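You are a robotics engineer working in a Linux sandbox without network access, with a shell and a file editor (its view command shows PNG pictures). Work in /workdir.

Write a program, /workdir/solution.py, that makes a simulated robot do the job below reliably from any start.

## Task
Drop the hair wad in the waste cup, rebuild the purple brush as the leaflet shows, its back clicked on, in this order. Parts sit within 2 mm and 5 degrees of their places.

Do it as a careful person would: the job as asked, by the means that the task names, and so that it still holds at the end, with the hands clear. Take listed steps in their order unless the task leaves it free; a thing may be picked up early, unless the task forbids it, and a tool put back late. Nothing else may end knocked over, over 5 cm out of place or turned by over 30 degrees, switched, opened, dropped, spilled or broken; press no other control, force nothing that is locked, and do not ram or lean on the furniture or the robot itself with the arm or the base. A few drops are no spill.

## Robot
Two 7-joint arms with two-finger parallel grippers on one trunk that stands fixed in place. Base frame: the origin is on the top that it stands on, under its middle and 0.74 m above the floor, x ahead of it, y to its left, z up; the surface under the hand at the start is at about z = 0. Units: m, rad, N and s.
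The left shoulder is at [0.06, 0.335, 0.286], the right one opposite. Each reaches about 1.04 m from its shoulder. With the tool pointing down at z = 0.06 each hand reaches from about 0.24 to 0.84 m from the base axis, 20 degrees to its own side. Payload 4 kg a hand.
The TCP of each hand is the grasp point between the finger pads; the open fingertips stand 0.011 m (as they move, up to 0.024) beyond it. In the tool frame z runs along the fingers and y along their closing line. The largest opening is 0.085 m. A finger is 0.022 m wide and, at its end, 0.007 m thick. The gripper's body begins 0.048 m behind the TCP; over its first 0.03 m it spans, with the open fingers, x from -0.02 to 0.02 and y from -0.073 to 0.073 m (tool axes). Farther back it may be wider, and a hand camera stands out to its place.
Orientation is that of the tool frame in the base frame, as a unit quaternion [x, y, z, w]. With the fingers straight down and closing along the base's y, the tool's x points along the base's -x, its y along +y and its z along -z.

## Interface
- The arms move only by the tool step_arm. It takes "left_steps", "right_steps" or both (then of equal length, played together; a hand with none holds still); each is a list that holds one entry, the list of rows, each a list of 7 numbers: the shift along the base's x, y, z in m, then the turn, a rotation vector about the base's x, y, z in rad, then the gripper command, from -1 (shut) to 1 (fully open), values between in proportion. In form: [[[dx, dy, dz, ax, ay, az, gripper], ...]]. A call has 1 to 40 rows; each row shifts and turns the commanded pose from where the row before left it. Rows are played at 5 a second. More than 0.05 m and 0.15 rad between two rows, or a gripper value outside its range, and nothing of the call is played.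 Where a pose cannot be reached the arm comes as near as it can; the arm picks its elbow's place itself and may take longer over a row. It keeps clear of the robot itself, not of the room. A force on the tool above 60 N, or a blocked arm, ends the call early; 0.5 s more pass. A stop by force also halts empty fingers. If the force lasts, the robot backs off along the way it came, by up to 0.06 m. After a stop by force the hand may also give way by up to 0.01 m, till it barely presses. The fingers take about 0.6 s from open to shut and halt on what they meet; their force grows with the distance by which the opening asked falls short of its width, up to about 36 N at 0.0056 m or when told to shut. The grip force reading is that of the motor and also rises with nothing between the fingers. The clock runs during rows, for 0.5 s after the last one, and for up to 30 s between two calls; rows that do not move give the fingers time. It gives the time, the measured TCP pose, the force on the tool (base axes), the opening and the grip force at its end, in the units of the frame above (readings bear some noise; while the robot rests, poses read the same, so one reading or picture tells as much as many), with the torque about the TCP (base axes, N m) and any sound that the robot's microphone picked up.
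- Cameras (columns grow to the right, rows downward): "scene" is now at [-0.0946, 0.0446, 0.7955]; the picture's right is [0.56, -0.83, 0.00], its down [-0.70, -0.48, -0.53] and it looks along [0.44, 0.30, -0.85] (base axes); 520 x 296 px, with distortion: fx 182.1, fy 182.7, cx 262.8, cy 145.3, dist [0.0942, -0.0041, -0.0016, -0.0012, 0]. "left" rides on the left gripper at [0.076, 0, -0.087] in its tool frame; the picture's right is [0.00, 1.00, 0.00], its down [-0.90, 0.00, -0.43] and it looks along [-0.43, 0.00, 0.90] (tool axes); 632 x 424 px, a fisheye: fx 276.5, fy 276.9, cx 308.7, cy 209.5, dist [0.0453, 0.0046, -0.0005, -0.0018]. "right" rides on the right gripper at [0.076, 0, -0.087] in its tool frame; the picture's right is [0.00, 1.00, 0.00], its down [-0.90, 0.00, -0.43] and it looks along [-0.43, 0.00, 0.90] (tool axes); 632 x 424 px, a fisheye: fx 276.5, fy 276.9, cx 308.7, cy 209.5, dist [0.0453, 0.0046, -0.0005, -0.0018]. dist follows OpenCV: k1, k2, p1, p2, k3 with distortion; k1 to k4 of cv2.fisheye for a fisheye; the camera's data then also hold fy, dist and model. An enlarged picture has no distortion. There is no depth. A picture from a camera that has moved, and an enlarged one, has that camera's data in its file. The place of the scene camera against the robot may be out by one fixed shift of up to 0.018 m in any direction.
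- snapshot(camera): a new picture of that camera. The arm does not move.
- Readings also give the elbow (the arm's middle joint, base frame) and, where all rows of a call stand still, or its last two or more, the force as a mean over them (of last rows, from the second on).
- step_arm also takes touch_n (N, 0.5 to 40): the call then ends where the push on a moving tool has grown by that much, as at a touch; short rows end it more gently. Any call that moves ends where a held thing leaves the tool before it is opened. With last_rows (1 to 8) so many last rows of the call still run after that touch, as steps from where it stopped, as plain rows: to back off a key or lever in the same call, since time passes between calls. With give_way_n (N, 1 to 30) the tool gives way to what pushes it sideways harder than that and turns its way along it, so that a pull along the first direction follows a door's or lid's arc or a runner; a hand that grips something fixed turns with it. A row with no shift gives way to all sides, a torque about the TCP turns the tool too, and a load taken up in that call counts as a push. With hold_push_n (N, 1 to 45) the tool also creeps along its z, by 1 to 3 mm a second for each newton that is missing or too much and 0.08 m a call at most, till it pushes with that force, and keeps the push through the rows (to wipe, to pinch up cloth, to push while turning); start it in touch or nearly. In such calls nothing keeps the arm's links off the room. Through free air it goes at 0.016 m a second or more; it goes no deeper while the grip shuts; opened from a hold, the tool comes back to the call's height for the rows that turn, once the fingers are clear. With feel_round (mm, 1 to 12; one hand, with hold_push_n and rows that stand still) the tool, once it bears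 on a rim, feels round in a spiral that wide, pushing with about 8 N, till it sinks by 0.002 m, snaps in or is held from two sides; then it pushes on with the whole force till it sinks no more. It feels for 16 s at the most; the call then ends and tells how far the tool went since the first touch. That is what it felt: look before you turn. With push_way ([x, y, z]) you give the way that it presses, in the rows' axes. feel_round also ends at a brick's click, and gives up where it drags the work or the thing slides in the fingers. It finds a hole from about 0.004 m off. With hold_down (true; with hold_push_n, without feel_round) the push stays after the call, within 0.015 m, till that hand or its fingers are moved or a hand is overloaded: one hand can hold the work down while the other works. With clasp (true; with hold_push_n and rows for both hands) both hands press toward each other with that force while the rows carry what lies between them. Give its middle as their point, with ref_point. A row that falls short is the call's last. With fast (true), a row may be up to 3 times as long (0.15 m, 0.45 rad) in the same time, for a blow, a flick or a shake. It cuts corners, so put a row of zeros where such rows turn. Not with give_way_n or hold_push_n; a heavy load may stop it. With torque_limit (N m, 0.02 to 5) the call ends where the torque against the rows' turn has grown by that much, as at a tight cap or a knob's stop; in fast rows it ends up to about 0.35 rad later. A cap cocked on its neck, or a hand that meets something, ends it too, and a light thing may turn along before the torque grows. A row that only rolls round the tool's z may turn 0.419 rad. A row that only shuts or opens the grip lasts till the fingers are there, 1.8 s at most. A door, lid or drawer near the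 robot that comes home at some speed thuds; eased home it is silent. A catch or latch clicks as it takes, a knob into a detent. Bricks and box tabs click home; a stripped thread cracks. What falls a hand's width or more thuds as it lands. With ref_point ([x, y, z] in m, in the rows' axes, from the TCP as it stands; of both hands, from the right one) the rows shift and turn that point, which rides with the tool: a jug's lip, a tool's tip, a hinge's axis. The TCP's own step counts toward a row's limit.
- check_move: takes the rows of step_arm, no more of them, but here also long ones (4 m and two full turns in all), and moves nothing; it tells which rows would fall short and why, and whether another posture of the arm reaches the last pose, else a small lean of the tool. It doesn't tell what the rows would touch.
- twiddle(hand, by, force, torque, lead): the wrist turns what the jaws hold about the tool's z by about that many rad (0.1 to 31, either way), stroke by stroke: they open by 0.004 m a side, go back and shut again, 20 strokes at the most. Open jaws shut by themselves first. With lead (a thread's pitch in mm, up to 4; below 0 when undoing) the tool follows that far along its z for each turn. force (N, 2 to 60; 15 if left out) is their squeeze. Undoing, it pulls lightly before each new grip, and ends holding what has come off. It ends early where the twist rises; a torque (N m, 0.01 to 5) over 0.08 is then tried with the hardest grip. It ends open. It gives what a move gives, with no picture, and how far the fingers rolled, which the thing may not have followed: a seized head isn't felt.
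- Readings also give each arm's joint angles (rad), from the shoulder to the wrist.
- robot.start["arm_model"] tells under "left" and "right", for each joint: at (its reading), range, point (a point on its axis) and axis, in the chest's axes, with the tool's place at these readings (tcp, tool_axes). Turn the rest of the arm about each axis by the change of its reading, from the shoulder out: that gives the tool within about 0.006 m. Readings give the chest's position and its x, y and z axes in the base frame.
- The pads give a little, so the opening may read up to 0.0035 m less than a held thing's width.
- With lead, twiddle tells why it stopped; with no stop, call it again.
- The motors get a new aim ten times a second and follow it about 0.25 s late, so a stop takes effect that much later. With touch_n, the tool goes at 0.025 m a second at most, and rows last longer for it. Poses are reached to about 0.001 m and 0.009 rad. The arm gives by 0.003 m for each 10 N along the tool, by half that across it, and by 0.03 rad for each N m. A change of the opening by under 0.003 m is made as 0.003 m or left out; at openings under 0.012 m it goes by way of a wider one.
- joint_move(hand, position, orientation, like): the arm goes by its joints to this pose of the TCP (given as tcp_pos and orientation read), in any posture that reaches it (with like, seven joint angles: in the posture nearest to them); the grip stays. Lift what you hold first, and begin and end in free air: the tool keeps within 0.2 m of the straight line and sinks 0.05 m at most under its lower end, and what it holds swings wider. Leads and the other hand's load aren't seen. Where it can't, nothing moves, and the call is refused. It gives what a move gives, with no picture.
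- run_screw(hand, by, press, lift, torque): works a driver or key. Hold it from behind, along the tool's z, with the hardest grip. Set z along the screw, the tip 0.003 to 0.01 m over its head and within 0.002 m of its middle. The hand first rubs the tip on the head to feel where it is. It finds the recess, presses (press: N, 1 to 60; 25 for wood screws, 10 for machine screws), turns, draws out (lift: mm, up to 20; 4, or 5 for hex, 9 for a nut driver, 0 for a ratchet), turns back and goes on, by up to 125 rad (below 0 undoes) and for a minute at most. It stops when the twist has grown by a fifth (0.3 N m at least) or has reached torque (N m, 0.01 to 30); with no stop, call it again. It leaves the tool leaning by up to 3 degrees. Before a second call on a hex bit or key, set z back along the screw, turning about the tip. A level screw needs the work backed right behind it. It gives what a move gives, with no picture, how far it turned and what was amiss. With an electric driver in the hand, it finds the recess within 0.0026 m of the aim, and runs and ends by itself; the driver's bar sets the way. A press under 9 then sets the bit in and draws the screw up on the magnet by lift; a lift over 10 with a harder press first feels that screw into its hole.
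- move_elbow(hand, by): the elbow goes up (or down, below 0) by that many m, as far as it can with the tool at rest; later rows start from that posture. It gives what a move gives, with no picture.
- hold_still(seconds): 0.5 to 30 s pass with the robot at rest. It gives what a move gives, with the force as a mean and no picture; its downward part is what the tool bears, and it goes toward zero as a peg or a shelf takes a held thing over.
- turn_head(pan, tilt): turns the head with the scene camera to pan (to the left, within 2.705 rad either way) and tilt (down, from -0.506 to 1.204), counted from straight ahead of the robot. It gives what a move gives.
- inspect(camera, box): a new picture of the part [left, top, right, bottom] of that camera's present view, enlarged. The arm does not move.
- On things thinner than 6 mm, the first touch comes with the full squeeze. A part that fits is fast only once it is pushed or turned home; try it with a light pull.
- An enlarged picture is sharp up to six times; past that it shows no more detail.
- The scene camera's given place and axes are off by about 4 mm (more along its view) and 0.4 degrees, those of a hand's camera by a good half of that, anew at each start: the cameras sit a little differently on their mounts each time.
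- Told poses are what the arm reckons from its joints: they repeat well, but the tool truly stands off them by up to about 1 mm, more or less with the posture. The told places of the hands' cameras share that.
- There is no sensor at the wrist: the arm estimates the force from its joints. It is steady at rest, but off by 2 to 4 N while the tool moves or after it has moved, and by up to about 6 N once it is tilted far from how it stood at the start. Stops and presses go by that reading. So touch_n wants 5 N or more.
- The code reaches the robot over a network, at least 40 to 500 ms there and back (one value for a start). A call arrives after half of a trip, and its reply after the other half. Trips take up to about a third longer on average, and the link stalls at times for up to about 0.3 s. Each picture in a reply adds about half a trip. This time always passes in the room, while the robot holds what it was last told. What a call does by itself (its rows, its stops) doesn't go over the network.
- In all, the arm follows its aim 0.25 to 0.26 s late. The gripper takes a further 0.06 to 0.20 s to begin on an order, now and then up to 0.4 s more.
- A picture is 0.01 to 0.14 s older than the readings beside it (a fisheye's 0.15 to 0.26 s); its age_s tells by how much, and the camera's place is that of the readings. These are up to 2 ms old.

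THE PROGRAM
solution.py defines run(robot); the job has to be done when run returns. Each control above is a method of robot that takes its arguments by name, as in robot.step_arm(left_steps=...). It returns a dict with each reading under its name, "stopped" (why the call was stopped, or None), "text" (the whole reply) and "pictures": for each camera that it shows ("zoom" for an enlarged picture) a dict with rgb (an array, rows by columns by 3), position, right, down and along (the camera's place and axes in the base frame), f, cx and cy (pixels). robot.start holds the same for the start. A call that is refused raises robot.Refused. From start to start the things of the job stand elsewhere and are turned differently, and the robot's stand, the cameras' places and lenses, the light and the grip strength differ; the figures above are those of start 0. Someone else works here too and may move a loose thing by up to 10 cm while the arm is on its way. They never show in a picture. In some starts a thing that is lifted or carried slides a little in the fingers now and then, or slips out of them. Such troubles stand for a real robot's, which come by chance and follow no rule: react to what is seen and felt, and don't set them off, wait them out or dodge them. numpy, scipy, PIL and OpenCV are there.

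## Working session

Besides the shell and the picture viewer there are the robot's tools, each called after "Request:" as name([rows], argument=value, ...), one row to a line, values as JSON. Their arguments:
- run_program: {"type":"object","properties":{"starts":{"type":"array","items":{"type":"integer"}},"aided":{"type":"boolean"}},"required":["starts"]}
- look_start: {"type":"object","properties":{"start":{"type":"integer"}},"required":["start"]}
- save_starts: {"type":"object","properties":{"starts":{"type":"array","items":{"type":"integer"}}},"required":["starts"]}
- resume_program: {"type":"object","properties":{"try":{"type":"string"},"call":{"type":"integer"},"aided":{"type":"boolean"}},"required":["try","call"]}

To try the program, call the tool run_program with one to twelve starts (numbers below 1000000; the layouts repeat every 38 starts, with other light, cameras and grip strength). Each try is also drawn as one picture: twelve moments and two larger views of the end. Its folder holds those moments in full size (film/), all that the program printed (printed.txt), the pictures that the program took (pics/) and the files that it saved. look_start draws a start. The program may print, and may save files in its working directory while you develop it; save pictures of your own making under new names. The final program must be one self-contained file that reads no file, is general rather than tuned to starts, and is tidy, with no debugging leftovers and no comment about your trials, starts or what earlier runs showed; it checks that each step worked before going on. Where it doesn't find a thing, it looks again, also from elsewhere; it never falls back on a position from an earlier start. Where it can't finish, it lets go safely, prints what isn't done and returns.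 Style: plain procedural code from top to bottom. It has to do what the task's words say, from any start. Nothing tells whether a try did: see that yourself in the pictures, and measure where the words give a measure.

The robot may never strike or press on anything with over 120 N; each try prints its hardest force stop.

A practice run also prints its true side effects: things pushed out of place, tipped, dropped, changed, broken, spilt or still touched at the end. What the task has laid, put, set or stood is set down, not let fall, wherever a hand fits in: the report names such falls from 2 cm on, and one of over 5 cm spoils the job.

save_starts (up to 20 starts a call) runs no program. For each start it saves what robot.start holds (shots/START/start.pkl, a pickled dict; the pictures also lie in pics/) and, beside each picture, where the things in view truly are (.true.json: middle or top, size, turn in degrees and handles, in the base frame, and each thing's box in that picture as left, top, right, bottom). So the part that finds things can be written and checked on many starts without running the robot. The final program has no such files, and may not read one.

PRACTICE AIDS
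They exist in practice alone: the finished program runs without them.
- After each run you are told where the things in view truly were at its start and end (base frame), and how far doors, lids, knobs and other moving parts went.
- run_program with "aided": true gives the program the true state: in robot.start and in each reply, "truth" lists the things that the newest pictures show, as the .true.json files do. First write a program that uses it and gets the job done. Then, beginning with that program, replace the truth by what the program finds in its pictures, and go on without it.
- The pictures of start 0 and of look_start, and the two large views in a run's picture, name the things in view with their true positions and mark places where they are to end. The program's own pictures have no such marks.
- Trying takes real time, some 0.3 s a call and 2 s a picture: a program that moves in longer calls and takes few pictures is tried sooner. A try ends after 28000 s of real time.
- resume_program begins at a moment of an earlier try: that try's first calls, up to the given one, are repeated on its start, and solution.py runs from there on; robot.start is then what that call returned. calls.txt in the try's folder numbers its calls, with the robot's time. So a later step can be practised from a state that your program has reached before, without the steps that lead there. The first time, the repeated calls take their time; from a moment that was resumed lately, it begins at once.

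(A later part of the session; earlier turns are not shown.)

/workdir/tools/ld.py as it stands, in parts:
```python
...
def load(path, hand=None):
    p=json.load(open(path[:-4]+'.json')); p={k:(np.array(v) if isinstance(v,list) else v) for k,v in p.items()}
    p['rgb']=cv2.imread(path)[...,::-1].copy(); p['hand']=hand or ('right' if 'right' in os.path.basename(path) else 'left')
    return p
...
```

```bash
cd /workdir; ls runs | tail -30; ls tools
```

```text
022_start2
022_start21
022_start22
022_start25
022_start4
022_start8
023_start0
023_start11
023_start3
023_start5
023_start7
023_start9
024_start10
024_start14
024_start17
024_start25
024_start33
024_start37
024_start4
024_start8
025_start11
025_start17
025_start2
025_start22
025_start24
025_start25
025_start33
025_start34
025_start37
025_start8
build.sh
cal1.py
cal2.py
cat.py
col.py
e1.py
e2.py
e3.py
e4.py
e5.py
e6.py
e7.py
ed.py
explib.py
kin.py
ld.py
mock.py
mont.py
motion.py
names.py
rect.py
t1.py
t10.py
t11.py
t12.py
t13.py
t14.py
t2.py
t3.py
t4.py
t5.py
t6.py
t7.py
t8.py
t9.py
toy.py
vis.py
wb.py
```

```bash
cd /workdir; cp -r src src_ctx5; for s in 2 11 37; do echo == $s; cut -c1-190 runs/025_start$s/log.txt | grep -v " search frame\| search cushion\| search back" | head -70; done
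```

```text
== 2
{('w', 1): 0.3812589626226881, ('brush', np.int64(1)): 0.057356495230784586}
#7 t22 search brush [348.0 666.0 26.0] y0.0 t0.0 s0.62 T[]
#7 t22 search cup None s0.71 T[([], -90.0, None)]
#10 t27 search cup None s0.00 T[([], -90.0, None)]
#13 t32 search cup [378.0 776.0 67.0] y0.0 t0.0 s0.95 T[([], -90.0, None)]
#25 t49 fit frame [295.0 520.3 40.0] y90.0 t0.0 share 0.96 [ 0.6 -1.9 -0.7  0.2  0.  -1.5] T[([295, 455, 43], -90.0, 0)]
#25 t49 get_ready None
#29 t54 search brush [351.0 665.0 26.0] y0.0 t0.0 s0.68 T[([350, 665, 29], 0.0, 0)]
#29 t54 find_in_depth brush [351.0 665.0 26.0] y0.0 t0.0 T[([350, 665, 29], 0.0, 0)]
#31 t56 wad_on True 0.62
#34 t61 free_spot [ 0.475 -0.04   0.   ]
#38 t67 search brush [351.0 665.0 26.0] y0.0 t0.0 s0.68 T[([350, 665, 29], 0.0, 0)]
#38 t67 find_in_depth brush [351.0 665.0 26.0] y0.0 t0.0 T[([350, 665, 29], 0.0, 0)]
#39 t67 best_grasp brush of 132: ('left', np.float64(2.0), '[289.0 665.0 40.9] y-0.0 t180.0', 0.05)
#43 t74 close_on left [289.5 664.5 40.5] y0.2 t179.7 w0.0284 cost 2.0
  #45 heard thud
#45 t0 INJECT brush 0.06 [288.8 548.5 95.4] y0.1 t179.7
#45 SETBACK in bin_wad injected drop
#46 t78 put_back None
   moved #49 hair wad [0.423, 0.665, 0.051] [0.42, 0.666, 0.051] 2.0 0
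#49 t81 search brush [347.0 664.0 26.0] y3.0 t0.0 s0.62 T[([350, 665, 29], 0.0, 0)]
   moved #53 hairbrush [0.35, 0.665, 0.029] [0.347, 0.663, 0.029] 2.0 0
#53 t85 search brush [348.0 663.0 26.0] y0.0 t0.0 s0.57 T[([347, 663, 29], 2.0, 0)]
#53 t85 find_in_depth brush [348.0 663.0 26.0] y0.0 t0.0 T[([347, 663, 29], 2.0, 0)]
#55 t86 wad_on True 0.68
#58 t92 free_spot [ 0.475 -0.04   0.   ]
#62 t98 search brush [348.0 664.0 26.0] y3.0 t0.0 s0.59 T[([347, 663, 29], 2.0, 0)]
#62 t98 find_in_depth brush [348.0 664.0 26.0] y3.0 t0.0 T[([347, 663, 29], 2.0, 0)]
#63 t98 best_grasp brush of 132: ('left', np.float64(1.6), '[296.1 661.3 40.9] y3.0 t180.0', 0.05)
#67 t106 close_on left [296.2 660.7 40.4] y2.9 t179.6 w0.0264 cost 1.6
  #71 stop stopped in row 9 (left hand): the force on the tool changed  [0.4229, -0.0406, 0.0279] 0.0264 0.2499
#73 t118 set_down left [422.8 -40.3 28.4] y-0.1 t179.6
   moved #77 hair wad [0.42, 0.666, 0.051] [0.546, -0.042, 0.039] -1.0 0
   moved #77 hairbrush [0.347, 0.663, 0.029] [0.474, -0.041, 0.017] -1.0 0
#77 t121 search brush [474.7 -39.8 14.0] y0.0 t0.0 s0.70 T[([474, -41, 17], -1.0, 0)]
#79 t122 wad_on True 0.87
#84 t136 close_on right [452.9 -39.8 31.4] y179.8 t155.2 w0.0196 cost 2.7
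#88 t143 close_on left [547.7 -40.0 49.7] y-0.2 t179.5 w0.0488 cost 0.0
  #89 heard pop
#95 t0 INJECT wad 0.38 [352.1 278.1 154.0] y0.1 t179.7
#95 SETBACK in bin_wad injected drop
#96 t160 put_back None
   moved #100 hair wad [0.546, -0.042, 0.039] [0.357, 0.233, 0.035] 8.0 58
#100 t164 search brush [474.7 -39.8 14.0] y0.0 t0.0 s0.60 T[([474, -40, 17], 0.0, 0)]
#100 t164 find_in_depth brush [474.7 -39.8 14.0] y0.0 t0.0 T[([474, -40, 17], 0.0, 0)]
#102 t166 wad_on False 0.08
#106 t172 search cup [380.0 774.0 67.0] y0.0 t0.0 s0.85 T[([], -90.0, None)]
#108 t173 wad_in_cup False T[([357, 233, 35], 8.0, 58)]
#111 t177 search wad [358.0 222.0 24.0] y8.0 t0.0 s0.66 T[([357, 233, 35], 8.0, 58)]
#115 t181 search wad [361.0 232.0 24.0] y0.0 t0.0 s0.58 T[([357, 233, 35], 8.0, 58)]
#115 t181 find_in_depth wad [361.0 232.0 24.0] y0.0 t0.0 T[([357, 233, 35], 8.0, 58)]
#116 t181 best_grasp wad of 60: ('left', np.float64(1.3), '[341.0 232.0 36.0] y-0.0 t180.0', 0.065)
#122 SETBACK in close_on the left hand missed its grip
#122 SETBACK in bin_wad the left hand missed its grip
#122 t190 put_back None
   moved #126 hair wad [0.357, 0.233, 0.035] [0.371, 0.228, 0.036] 4.0 70
#126 t194 search brush [474.7 -39.8 14.0] y0.0 t0.0 s0.69 T[([474, -40, 17], 0.0, 0)]
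#126 t194 find_in_depth brush [474.7 -39.8 14.0] y0.0 t0.0 T[([474, -40, 17], 0.0, 0)]
#128 t196 wad_on False 0.09
#132 t203 search cup [380.0 774.0 67.0] y0.0 t0.0 s0.86 T[([], -90.0, None)]
#134 t204 wad_in_cup False T[([371, 228, 36], 4.0, 70)]
#138 t209 search wad [371.0 226.0 24.0] y171.0 t0.0 s0.47 T[([371, 228, 36], 4.0, 70)]
#142 t214 search wad [373.0 232.0 24.0] y29.0 t0.0 s0.48 T[([371, 228, 36], 4.0, 70)]
#146 t221 search wad [375.0 223.0 24.0] y3.0 t0.0 s0.60 T[([371, 228, 36], 4.0, 70)]
#146 t221 find_in_depth wad [373.9 227.5 32.7] y-162.7 t27.3 T[([371, 228, 36], 4.0, 70)]
#147 t221 best_grasp wad of 60: ('left', np.float64(3.4), '[395.7 234.3 54.9] y-162.7 t177.3', 0.08)
#151 t238 close_on left [394.9 239.2 58.9] y-164.5 t177.6 w0.044 cost 3.4
  #155 heard thud
   moved #157 hair wad [0.371, 0.228, 0.036] [0.285, 0.6, 0.048] -13.0 49
   moved #157 red brush cushion [0.389, 0.09, 0.014] [0.391, 0.067, 0.008] 90.0 0
== 11
{('w', 1): 0.1654249007385955, ('brush', np.int64(1)): 0.8417036536667531}
#7 t23 search brush [379.0 542.0 26.0] y-2.0 t0.0 s0.66 T[([379, 543, 29], -2.0, 0)]
#7 t23 search cup [380.0 676.0 67.0] y0.0 t0.0 s0.93 T[([], -90.0, None)]
#22 t45 fit frame [295.1 419.8 39.9] y89.9 t0.0 share 0.93 [ 0.6 -0.7  0.1  0.8 -1.5 -2.1] T[([295, 355, 43], -90.0, 0)]
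#22 t45 get_ready None
#26 t51 search brush [380.0 542.0 26.0] y-2.0 t0.0 s0.66 T[([379, 543, 29], -2.0, 0)]
#26 t51 find_in_depth brush [380.0 542.0 26.0] y-2.0 t0.0 T[([379, 543, 29], -2.0, 0)]
#28 t52 wad_on True 0.65
#31 t58 free_spot [ 0.475 -0.08   0.   ]
#35 t64 search brush [380.0 542.0 26.0] y-2.0 t0.0 s0.67 T[([379, 543, 29], -2.0, 0)]
#35 t64 find_in_depth brush [380.0 542.0 26.0] y-2.0 t0.0 T[([379, 543, 29], -2.0, 0)]
#36 t64 best_grasp brush of 132: ('left', np.float64(0.0), '[368.0 542.4 40.9] y-2.0 t180.0', 0.05)
#40 t71 close_on left [368.7 542.7 40.4] y-1.7 t179.9 w0.0195 cost 0.0
  #42 heard thud
#42 t0 INJECT brush 0.84 [463.2 -79.4 94.8] y0.2 t179.8
#42 SETBACK in bin_wad injected drop
#43 t79 put_back None
   moved #46 hair wad [0.452, 0.541, 0.051] [0.463, -0.023, 0.039] -1.0 0
#46 t84 search brush None s0.16 T[([379, 543, 29], -2.0, 0)]
   moved #49 hairbrush [0.379, 0.543, 0.029] [0.39, -0.022, 0.017] -1.0 0
#49 t88 search brush [392.3 -21.9 14.0] y-2.0 t0.0 s0.64 T[([390, -22, 17], -1.0, 0)]
#53 t92 search brush [392.3 -20.9 14.0] y0.0 t0.0 s0.49 T[([390, -22, 17], -1.0, 0)]
#53 t92 find_in_depth brush [392.3 -20.9 14.0] y0.0 t0.0 T[([390, -22, 17], -1.0, 0)]
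#55 t94 wad_on True 0.78
#60 t108 close_on right [370.9 -21.3 30.1] y-179.9 t155.0 w0.0195 cost 2.7
  #62 !! left hand out of reach, approached as far as the arm can: row 5 (row 5: the arm would meet the other arm; short by 0.022 m and 0.0 rad)
#62 SETBACK in close_on the left hand fell short
  #65 stop stopped in row 6 (left hand): the force on the tool passed i [0.3738, -0.0266, 0.1861] 0.0851 0.1405
#66 SETBACK in bin_wad stopped in row 6 (left hand): the force on the tool passed its limit at 63 N (the readings are from after the stop) (hand on the other arm); the commanded pose is now 
#66 t116 put_back None
#67 SETBACK in find_in_depth the right hand fell short
#67 SETBACK in bin_wad the right hand fell short
#67 t122 put_back None
#71 t124 search brush [392.3 -20.9 14.0] y0.0 t0.0 s0.59 T[([390, -21, 17], -1.0, 0)]
#71 t124 find_in_depth brush [392.3 -20.9 14.0] y0.0 t0.0 T[([390, -21, 17], -1.0, 0)]
#73 t126 wad_on True 0.74
#78 t139 close_on right [370.1 -21.3 30.8] y-179.9 t155.0 w0.0195 cost 2.7
  #80 !! left hand out of reach, approached as far as the arm can: row 5 (row 5: the arm would meet the other arm; short by 0.022 m and 0.0 rad)
#80 SETBACK in close_on the left hand fell short
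  #83 stop stopped in row 6 (left hand): the force on the tool passed i [0.3748, -0.0262, 0.1859] 0.0851 0.1408
#84 SETBACK in bin_wad stopped in row 6 (left hand): the force on the tool passed its limit at 63 N (the readings are from after the stop) (hand on the other arm); the commanded pose is now 
#84 t147 put_back None
#85 SETBACK in find_in_depth the right hand fell short
#85 SETBACK in bin_wad the right hand fell short
#85 t153 put_back None
#89 t155 search brush [391.3 -20.9 14.0] y0.0 t0.0 s0.60 T[([390, -21, 17], -1.0, 0)]
#89 t155 find_in_depth brush [391.3 -20.9 14.0] y0.0 t0.0 T[([390, -21, 17], -1.0, 0)]
#91 t157 wad_on True 0.73
#96 t170 close_on right [369.0 -21.2 30.7] y179.9 t154.9 w0.0195 cost 2.7
  #98 !! left hand out of reach, approached as far as the arm can: row 5 (row 5: the arm would meet the other arm; short by 0.02 m and 0.0 rad)
#98 SETBACK in close_on the left hand fell short
  #101 stop stopped in row 6 (right hand): the force on the tool passed  [0.3738, -0.0273, 0.1865] 0.0851 0.1406
#102 SETBACK in bin_wad stopped in row 6 (right hand): the force on the tool passed its limit at 64 N (the readings are from after the stop) (hand on the other arm); the commanded pose is no
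#102 t178 put_back None
#103 SETBACK in find_in_depth the right hand fell short
#103 SETBACK in bin_wad the right hand fell short
#103 t184 put_back None
#107 t186 search brush [391.3 -20.9 14.0] y0.0 t0.0 s0.60 T[([390, -21, 17], -1.0, 0)]
#107 t186 find_in_depth brush [391.3 -20.9 14.0] y0.0 t0.0 T[([390, -21, 17], -1.0, 0)]
#109 t188 wad_on True 0.76
#114 t202 close_on right [369.7 -21.0 30.5] y-179.9 t155.0 w0.0195 cost 2.7
  #116 !! left hand out of reach, approached as far as the arm can: row 5 (row 5: the arm would meet the other arm; short by 0.02 m and 0.0 rad)
#116 SETBACK in close_on the left hand fell short
  #119 stop stopped in row 7 (left hand): the force on the tool passed i [0.3728, -0.0281, 0.1857] 0.0851 0.1408
#120 SETBACK in bin_wad stopped in row 7 (left hand): the force on the tool passed its limit at 63 N (the readings are from after the stop) (hand on the other arm); the commanded pose is now
#120 t210 put_back None
#121 t215 put_back None
wall {'step_arm': 232, 'joint_move': 12, 'snapshot': 28, 'inspect': 8, 'check_move': 5} cpu 6
== 37
{('w', 1): 0.423168121489341, ('brush', np.int64(1)): 0.7420040653592375}
#7 t21 search brush [301.0 614.0 26.0] y0.0 t0.0 s0.61 T[]
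#7 t21 search cup [405.0 714.0 67.0] y0.0 t0.0 s0.84 T[([], 91.0, None)]
#22 t41 fit frame [245.3 470.3 39.9] y90.0 t0.0 share 0.93 [-0.5  0.6  1.5 -0.4 -0.5 -1. ] T[([245, 405, 43], -90.0, 0)]
#22 t41 get_ready None
#26 t46 search brush [301.0 615.0 26.0] y0.0 t0.0 s0.65 T[([300, 615, 29], 0.0, 0)]
#26 t46 find_in_depth brush [301.0 615.0 26.0] y0.0 t0.0 T[([300, 615, 29], 0.0, 0)]
#28 t48 wad_on True 0.64
#31 t53 free_spot [ 0.425 -0.03   0.   ]
#35 t58 search brush [301.0 614.0 26.0] y0.0 t0.0 s0.65 T[([300, 615, 29], 0.0, 0)]
#35 t58 find_in_depth brush [301.0 614.0 26.0] y0.0 t0.0 T[([300, 615, 29], 0.0, 0)]
#36 t58 best_grasp brush of 132: ('left', np.float64(0.0), '[289.0 614.0 40.9] y-0.0 t180.0', 0.05)
#40 t65 close_on left [287.9 614.8 40.7] y0.2 t179.7 w0.0195 cost 0.0
#42 t0 INJECT brush 0.74 [350.6 4.7 95.5] y0.0 t179.6
#42 SETBACK in bin_wad injected drop
#43 t72 put_back None
   moved #46 hair wad [0.373, 0.615, 0.051] [0.366, 0.038, 0.041] 19.0 32
#46 t76 search brush None s0.19 T[([300, 615, 29], 0.0, 0)]
   moved #49 hairbrush [0.3, 0.615, 0.029] [0.294, 0.025, 0.02] 19.0 32
#49 t80 search brush [294.0 27.8 14.0] y19.0 t0.0 s0.63 T[([294, 25, 20], 19.0, 32)]
#53 t83 search brush [295.0 27.8 14.0] y19.0 t0.0 s0.54 T[([294, 25, 20], 19.0, 32)]
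#53 t83 find_in_depth brush [295.0 27.8 14.0] y19.0 t0.0 T[([294, 25, 20], 19.0, 32)]
#55 t84 wad_on True 0.74
#60 t98 close_on right [275.2 20.6 30.0] y-161.3 t155.0 w0.02 cost 2.7
#64 t109 close_on left [365.5 47.4 52.1] y18.6 t179.5 w0.052 cost 0.0
  #66 !! right hand out of reach, approached as far as the arm can: row 1 (row 1: the arm can't take that pose from this posture; short by 0.0 m and 0.052 rad)
#71 t0 INJECT wad 0.42 [378.1 441.9 168.0] y8.1 t179.5
#71 SETBACK in bin_wad injected drop
#72 t129 put_back None
   moved #76 hair wad [0.366, 0.038, 0.041] [0.387, 0.366, 0.074] 14.0 15
   moved #76 hairbrush [0.294, 0.025, 0.02] [0.316, 0.342, 0.06] 14.0 15
#76 t133 search brush None s0.36 T[([316, 342, 60], 14.0, 15)]
#76 SETBACK in find_in_depth lost sight of the brush
#76 SETBACK in bin_wad lost sight of the brush
#76 t133 put_back None
#79 t138 search brush [306.0 328.0 26.0] y13.0 t0.0 s0.62 T[([316, 342, 60], 14.0, 15)]
#83 t141 search brush [310.0 342.0 26.0] y14.0 t0.0 s0.58 T[([316, 342, 60], 14.0, 15)]
#87 t146 search brush [321.0 325.0 26.0] y13.0 t0.0 s0.70 T[([316, 342, 60], 14.0, 15)]
#91 t153 search brush [316.5 337.8 60.0] y11.0 t0.0 s0.74 T[([316, 342, 60], 14.0, 15)]
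#91 t153 find_in_depth brush [316.2 340.2 55.5] y12.0 t1.9 T[([316, 342, 60], 14.0, 15)]
#93 t154 wad_on True 0.72
#96 t159 free_spot [ 0.425 -0.03   0.   ]
#100 t163 search brush [309.2 341.2 26.0] y16.0 t0.0 s0.57 T[([316, 342, 60], 14.0, 15)]
#104 t168 search brush [322.2 327.2 26.0] y15.0 t0.0 s0.70 T[([316, 342, 60], 14.0, 15)]
#108 t175 search brush [317.6 337.4 60.0] y11.0 t0.0 s0.73 T[([316, 342, 60], 14.0, 15)]
#108 t175 find_in_depth brush [317.1 340.8 53.4] y13.0 t3.9 T[([316, 342, 60], 14.0, 15)]
#109 t175 best_grasp brush of 132: ('left', np.float64(0.4), '[296.6 336.1 69.7] y13.0 t176.1', 0.05)
#113 t184 close_on left [297.0 337.2 69.8] y12.6 t176.1 w0.02 cost 0.4
  #117 stop stopped in row 12 (left hand): the force on the tool changed [0.404, -0.0287, 0.0247] 0.02 0.2503
#119 t195 set_down left [403.8 -28.7 29.0] y-0.3 t179.9
   moved #123 hair wad [0.387, 0.366, 0.074] [0.496, -0.025, 0.039] 2.0 0
   moved #123 hairbrush [0.316, 0.342, 0.06] [0.424, -0.028, 0.017] 2.0 0
#123 t198 search brush [425.2 -28.7 14.0] y0.0 t0.0 s0.63 T[([424, -28, 17], 2.0, 0)]
#125 t199 wad_on True 0.82
#130 t211 close_on right [403.5 -28.0 31.7] y180.0 t155.0 w0.0195 cost 2.7
#134 t218 close_on left [498.3 -27.5 49.2] y-0.3 t179.8 w0.0488 cost 0.0
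  #135 heard pop
   moved #143 hair wad [0.496, -0.025, 0.039] [0.386, 0.714, 0.183] 0.0 0
#143 t237 search cup [403.0 710.0 67.0] y0.0 t0.0 s0.68 T[([], 91.0, None)]
   moved #151 hair wad [0.386, 0.714, 0.183] [0.403, 0.712, 0.027] -1.0 1
#151 t245 search cup [402.0 710.0 67.0] y0.0 t0.0 s0.56 T[([], 91.0, None)]
#153 t246 wad_in_cup True T[([403, 712, 27], -1.0, 1)]
#153 t246 bin_wad None
#157 t252 search brush [425.2 -27.7 14.0] y0.0 t0.0 s0.65 T[([424, -27, 17], 1.0, 0)]
#157 t252 find_in_depth brush [425.2 -27.7 14.0] y0.0 t0.0 T[([424, -27, 17], 1.0, 0)]
#158 t252 best_grasp brush of 132: ('left', np.float64(0.0), '[413.2 -27.7 28.9] y-0.0 t180.0', 0.05)
#162 t258 close_on left [413.5 -28.2 29.8] y0.2 t179.7 w0.0195 cost 0.0
  #166 stop stopped in row 10 (left hand): the force on the tool changed [0.2888, 0.6128, 0.0413] 0.0195 0.2508
#168 t270 set_down left [289.3 613.5 41.8] y0.2 t179.7
   moved #172 hairbrush [0.424, -0.027, 0.017] [0.3, 0.614, 0.029] 0.0 0
```

View /workdir/start0/pics/000_scene.png

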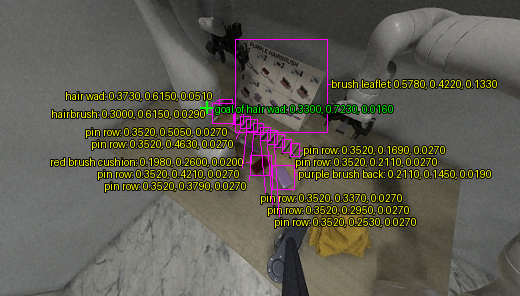

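```bash
cd /workdir; for d in runs/02[0-5]*; do awk -v d=$d '/close_on|INJECT/{c++} /moved/{ if (c<1) print d, $0}' $d/log.txt 2>/dev/null; done | cut -c1-160 | head -30; echo; grep -h "moved" runs/02[0-5]*/log.txt | grep -v "wad\|hairbrush" | awk '{print $3,$4,$5}' | sort | uniq -c | sort -rn | head -20; ls runs/024_start8 | head -30 | tr '\n' ' '
```

```text
     88 red brush cushion
     51 purple brush back
     29 purple brush handle
calls.txt film film.png log.txt p007.pkl p010.pkl p013.pkl p016.pkl p019.pkl p022.pkl p025.pkl p027.pkl p030.pkl p033.pkl p043.pkl p046.pkl p048.pkl p051.pkl p054.pkl p068.pkl p070.pkl p087.pkl p094.pkl p096.pkl p099.pkl p113.pkl p116.pkl p118.pkl p121.pkl p124.pkl 
```

```bash
cd /workdir; python3 - <<'E'
import json,glob
t=json.load(open('shots/0/pics/000_scene.true.json')) if glob.glob('shots/0/pics/000_scene.true.json') else None
print(glob.glob('shots/0/*'),glob.glob('shots/0/pics/*'))
for x in (t if isinstance(t,list) else t.get('things',t)): print(str(x)[:260])
E
cat tools/t13.py | head -30
```

```text
['shots/0/start.pkl', 'shots/0/pics'] ['shots/0/pics/000_scene.png', 'shots/0/pics/000_left.json', 'shots/0/pics/000_left.png', 'shots/0/pics/000_scene.json', 'shots/0/pics/000_scene.true.json', 'shots/0/pics/000_right.true.json', 'shots/0/pics/000_right.png', 'shots/0/pics/000_left.true.json', 'shots/0/pics/000_right.json']
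{'name': 'hair wad', 'centre': [0.373, 0.615, 0.051], 'size': [0.083, 0.049, 0.021], 'yaw': 0.0, 'tilt': 0, 'foot_top_z': [0.04, 0.061], 'box': [219, 99, 232, 113]}
{'name': 'waste cup', 'top': [0.33, 0.723, 0.016], 'size': [0.065, 0.065], 'yaw': -90.0}
{'name': 'red brush cushion', 'centre': [0.198, 0.26, 0.02], 'size': [0.091, 0.052, 0.016], 'yaw': 165.0, 'tilt': 0, 'foot_top_z': [0.012, 0.028], 'box': [250, 155, 271, 175]}
{'name': 'pin row', 'centre': [0.352, 0.505, 0.027], 'size': [0.082, 0.004, 0.031], 'yaw': 0.0, 'tilt': 0, 'foot_top_z': [0.012, 0.043], 'box': [234, 112, 243, 124]}
{'name': 'pin row', 'centre': [0.352, 0.463, 0.027], 'size': [0.082, 0.004, 0.031], 'yaw': 0.0, 'tilt': 0, 'foot_top_z': [0.012, 0.043], 'box': [240, 116, 250, 128]}
{'name': 'pin row', 'centre': [0.352, 0.421, 0.027], 'size': [0.082, 0.004, 0.031], 'yaw': 0.0, 'tilt': 0, 'foot_top_z': [0.012, 0.043], 'box': [246, 119, 257, 131]}
{'name': 'pin row', 'centre': [0.352, 0.379, 0.027], 'size': [0.082, 0.004, 0.031], 'yaw': 0.0, 'tilt': 0, 'foot_top_z': [0.012, 0.043], 'box': [253, 123, 263, 134]}
{'name': 'pin row', 'centre': [0.352, 0.337, 0.027], 'size': [0.082, 0.004, 0.031], 'yaw': 0.0, 'tilt': 0, 'foot_top_z': [0.012, 0.043], 'box': [260, 127, 270, 140]}
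{'name': 'pin row', 'centre': [0.352, 0.295, 0.027], 'size': [0.082, 0.004, 0.031], 'yaw': 0.0, 'tilt': 0, 'foot_top_z': [0.012, 0.043], 'box': [267, 130, 277, 144]}
{'name': 'pin row', 'centre': [0.352, 0.253, 0.027], 'size': [0.082, 0.004, 0.031], 'yaw': 0.0, 'tilt': 0, 'foot_top_z': [0.012, 0.043], 'box': [274, 134, 284, 147]}
{'name': 'pin row', 'centre': [0.352, 0.211, 0.027], 'size': [0.082, 0.004, 0.031], 'yaw': 0.0, 'tilt': 0, 'foot_top_z': [0.012, 0.043], 'box': [282, 139, 291, 152]}
{'name': 'pin row', 'centre': [0.352, 0.169, 0.027], 'size': [0.082, 0.004, 0.031], 'yaw': 0.0, 'tilt': 0, 'foot_top_z': [0.012, 0.043], 'box': [290, 143, 299, 156]}
{'name': 'pin row', 'centre': [0.352, 0.127, 0.027], 'size': [0.082, 0.004, 0.031], 'yaw': 0.0, 'tilt': 0, 'foot_top_z': [0.012, 0.043]}
{'name': 'purple brush back', 'centre': [0.211, 0.145, 0.019], 'size': [0.098, 0.058, 0.014], 'yaw': -118.0, 'tilt': 0, 'foot_top_z': [0.012, 0.026], 'box': [272, 165, 294, 189]}
{'name': 'hairbrush', 'centre': [0.3, 0.615, 0.029], 'size': [0.224, 0.056, 0.033], 'yaw': 0.0, 'tilt': 0, 'foot_top_z': [0.012, 0.045], 'box': [212, 103, 233, 123]}
{'name': 'brush leaflet', 'centre': [0.578, 0.422, 0.133], 'size': [0.42, 0.193, 0.265], 'yaw': -91.0, 'tilt': 0, 'foot_top_z': [0.0, 0.265], 'box': [235, 39, 327, 132]}
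import sys; sys.path.insert(0,'/workdir/tools')
from ld import *
g=code('a_base.py','b_see.py','b2_comb.py','c_plan.py','d_wad.py','e_parts.py','f_rows.py'); globals().update(g)
from scipy.spatial.transform import Rotation as Rot
SEEN.update(frame=(np.array([.245,.47,.04]),yawed(90)))
def setp(h,p): NOW[h+'_tcp_pos']=p[0]; NOW[h+'_orientation']=Rot.from_matrix(p[1]).as_quat(); NOW[h+'_gripper_width']=0.02
def show(h,a,b,height):
    setp(h,a); P=path(h,route(h,b,height),0.04); print(len(P),' '.join('%.0f,%.0f,%.0f'%tuple(p[0]*100) for p in P), 'leaflet %.3f'%min(leaflet_gap(at(p,hand_points(0.03))) for p in P))
HELD['left']=Grasp(0,'left',None,0,0,0,np.array([0.05,0,0.01]))
show('left',(np.array([.25,.615,.07]),leaning(0)),(np.array([.374,-.03,.06]),leaning(0)),0.095)
show('left',(np.array([.374,-.03,.06]),leaning(0)),(np.array([.25,.615,.07]),leaning(0)),0.095)
HELD.clear()
show('left',(np.array([.175,.45,.11]),yawed(90)@leaning(12)),(np.array([.16,.03,.085]),yawed(50)@leaning(0)),0.13)
show('left',(np.array([.5,-.03,.11]),leaning(0)),(np.array([.31,.72,.19]),leaning(0)),0.13)
show('right',(REST['right'],leaning(0)),(np.array([.22,.23,.085]),yawed(66)@leaning(0)),0.13)
for i in (0,4,9): print(leaflet_gap(at(gripping(holder(i), [0.005, 0.0, 0.045], LEAN, 0.004),hand_points(0.02))),leaflet_gap(at(gripping(holder(i), [0.0, 0.0, 0.01], LEAN, 0.004),hand_points(0.02))))
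```

```bash
cd /workdir; grep -H "moved.*purple brush handle" runs/02[0-5]*/log.txt | cut -c1-170; echo; grep -l "omeone" runs/*/*.txt | head; ls runs/024_start8 | grep -v pkl; cat runs/024_start8/*.txt | grep -i "someone\|side effect" | head -5
```

```text
runs/022_start10/log.txt:   moved #427 purple brush handle [0.295, 0.405, 0.043] [0.221, 0.404, 0.083] -90.0 0
runs/022_start10/log.txt:   moved #451 purple brush handle [0.221, 0.404, 0.083] [0.295, 0.404, 0.048] -90.0 3
runs/022_start10/log.txt:   moved #462 purple brush handle [0.295, 0.404, 0.048] [0.22, 0.405, 0.088] -90.0 2
runs/022_start10/log.txt:   moved #482 purple brush handle [0.22, 0.405, 0.088] [0.295, 0.404, 0.048] -90.0 3
runs/022_start10/log.txt:   moved #493 purple brush handle [0.295, 0.404, 0.048] [0.221, 0.404, 0.084] -90.0 1
runs/022_start10/log.txt:   moved #514 purple brush handle [0.221, 0.404, 0.084] [0.295, 0.404, 0.048] -90.0 3
runs/022_start10/log.txt:   moved #525 purple brush handle [0.295, 0.404, 0.048] [0.22, 0.406, 0.086] -90.0 2
runs/022_start16/log.txt:   moved #443 purple brush handle [0.245, 0.405, 0.043] [0.171, 0.404, 0.082] -90.0 0
runs/022_start16/log.txt:   moved #464 purple brush handle [0.171, 0.404, 0.082] [0.246, 0.403, 0.048] -91.0 0
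runs/022_start16/log.txt:   moved #475 purple brush handle [0.246, 0.403, 0.048] [0.172, 0.402, 0.087] -90.0 1
runs/022_start16/log.txt:   moved #495 purple brush handle [0.172, 0.402, 0.087] [0.245, 0.404, 0.048] -90.0 3
runs/022_start16/log.txt:   moved #506 purple brush handle [0.245, 0.404, 0.048] [0.171, 0.404, 0.083] -90.0 0
runs/022_start16/log.txt:   moved #527 purple brush handle [0.171, 0.404, 0.083] [0.245, 0.404, 0.048] -90.0 3
runs/022_start16/log.txt:   moved #538 purple brush handle [0.245, 0.404, 0.048] [0.171, 0.403, 0.083] -90.0 0
runs/022_start25/log.txt:   moved #419 purple brush handle [0.245, 0.405, 0.043] [0.169, 0.406, 0.083] -90.0 3
runs/022_start25/log.txt:   moved #439 purple brush handle [0.169, 0.406, 0.083] [0.244, 0.404, 0.048] -90.0 3
runs/022_start25/log.txt:   moved #450 purple brush handle [0.244, 0.404, 0.048] [0.17, 0.405, 0.087] -90.0 2
runs/022_start25/log.txt:   moved #481 purple brush handle [0.17, 0.405, 0.087] [0.245, 0.403, 0.048] -90.0 3
runs/022_start25/log.txt:   moved #492 purple brush handle [0.245, 0.403, 0.048] [0.17, 0.406, 0.087] -90.0 2
runs/022_start25/log.txt:   moved #524 purple brush handle [0.17, 0.406, 0.087] [0.245, 0.404, 0.048] -91.0 0
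runs/022_start25/log.txt:   moved #535 purple brush handle [0.245, 0.404, 0.048] [0.169, 0.404, 0.087] -91.0 0
runs/022_start8/log.txt:   moved #408 purple brush handle [0.245, 0.405, 0.043] [0.171, 0.403, 0.082] -90.0 1
runs/022_start8/log.txt:   moved #431 purple brush handle [0.171, 0.403, 0.082] [0.246, 0.402, 0.048] -90.0 3
runs/022_start8/log.txt:   moved #442 purple brush handle [0.246, 0.402, 0.048] [0.171, 0.403, 0.083] -90.0 0
runs/022_start8/log.txt:   moved #463 purple brush handle [0.171, 0.403, 0.083] [0.245, 0.404, 0.048] -90.0 3
runs/022_start8/log.txt:   moved #474 purple brush handle [0.245, 0.404, 0.048] [0.171, 0.405, 0.085] -90.0 1
runs/022_start8/log.txt:   moved #509 purple brush handle [0.171, 0.405, 0.085] [0.245, 0.405, 0.048] -90.0 3
runs/022_start8/log.txt:   moved #520 purple brush handle [0.245, 0.405, 0.048] [0.171, 0.405, 0.084] -90.0 1
runs/025_start2/log.txt:   moved #157 purple brush handle [0.295, 0.455, 0.043] [0.147, 0.512, 0.043] 5.0 0

calls.txt
film
film.png
log.txt
pics
printed.txt
solution.py
```

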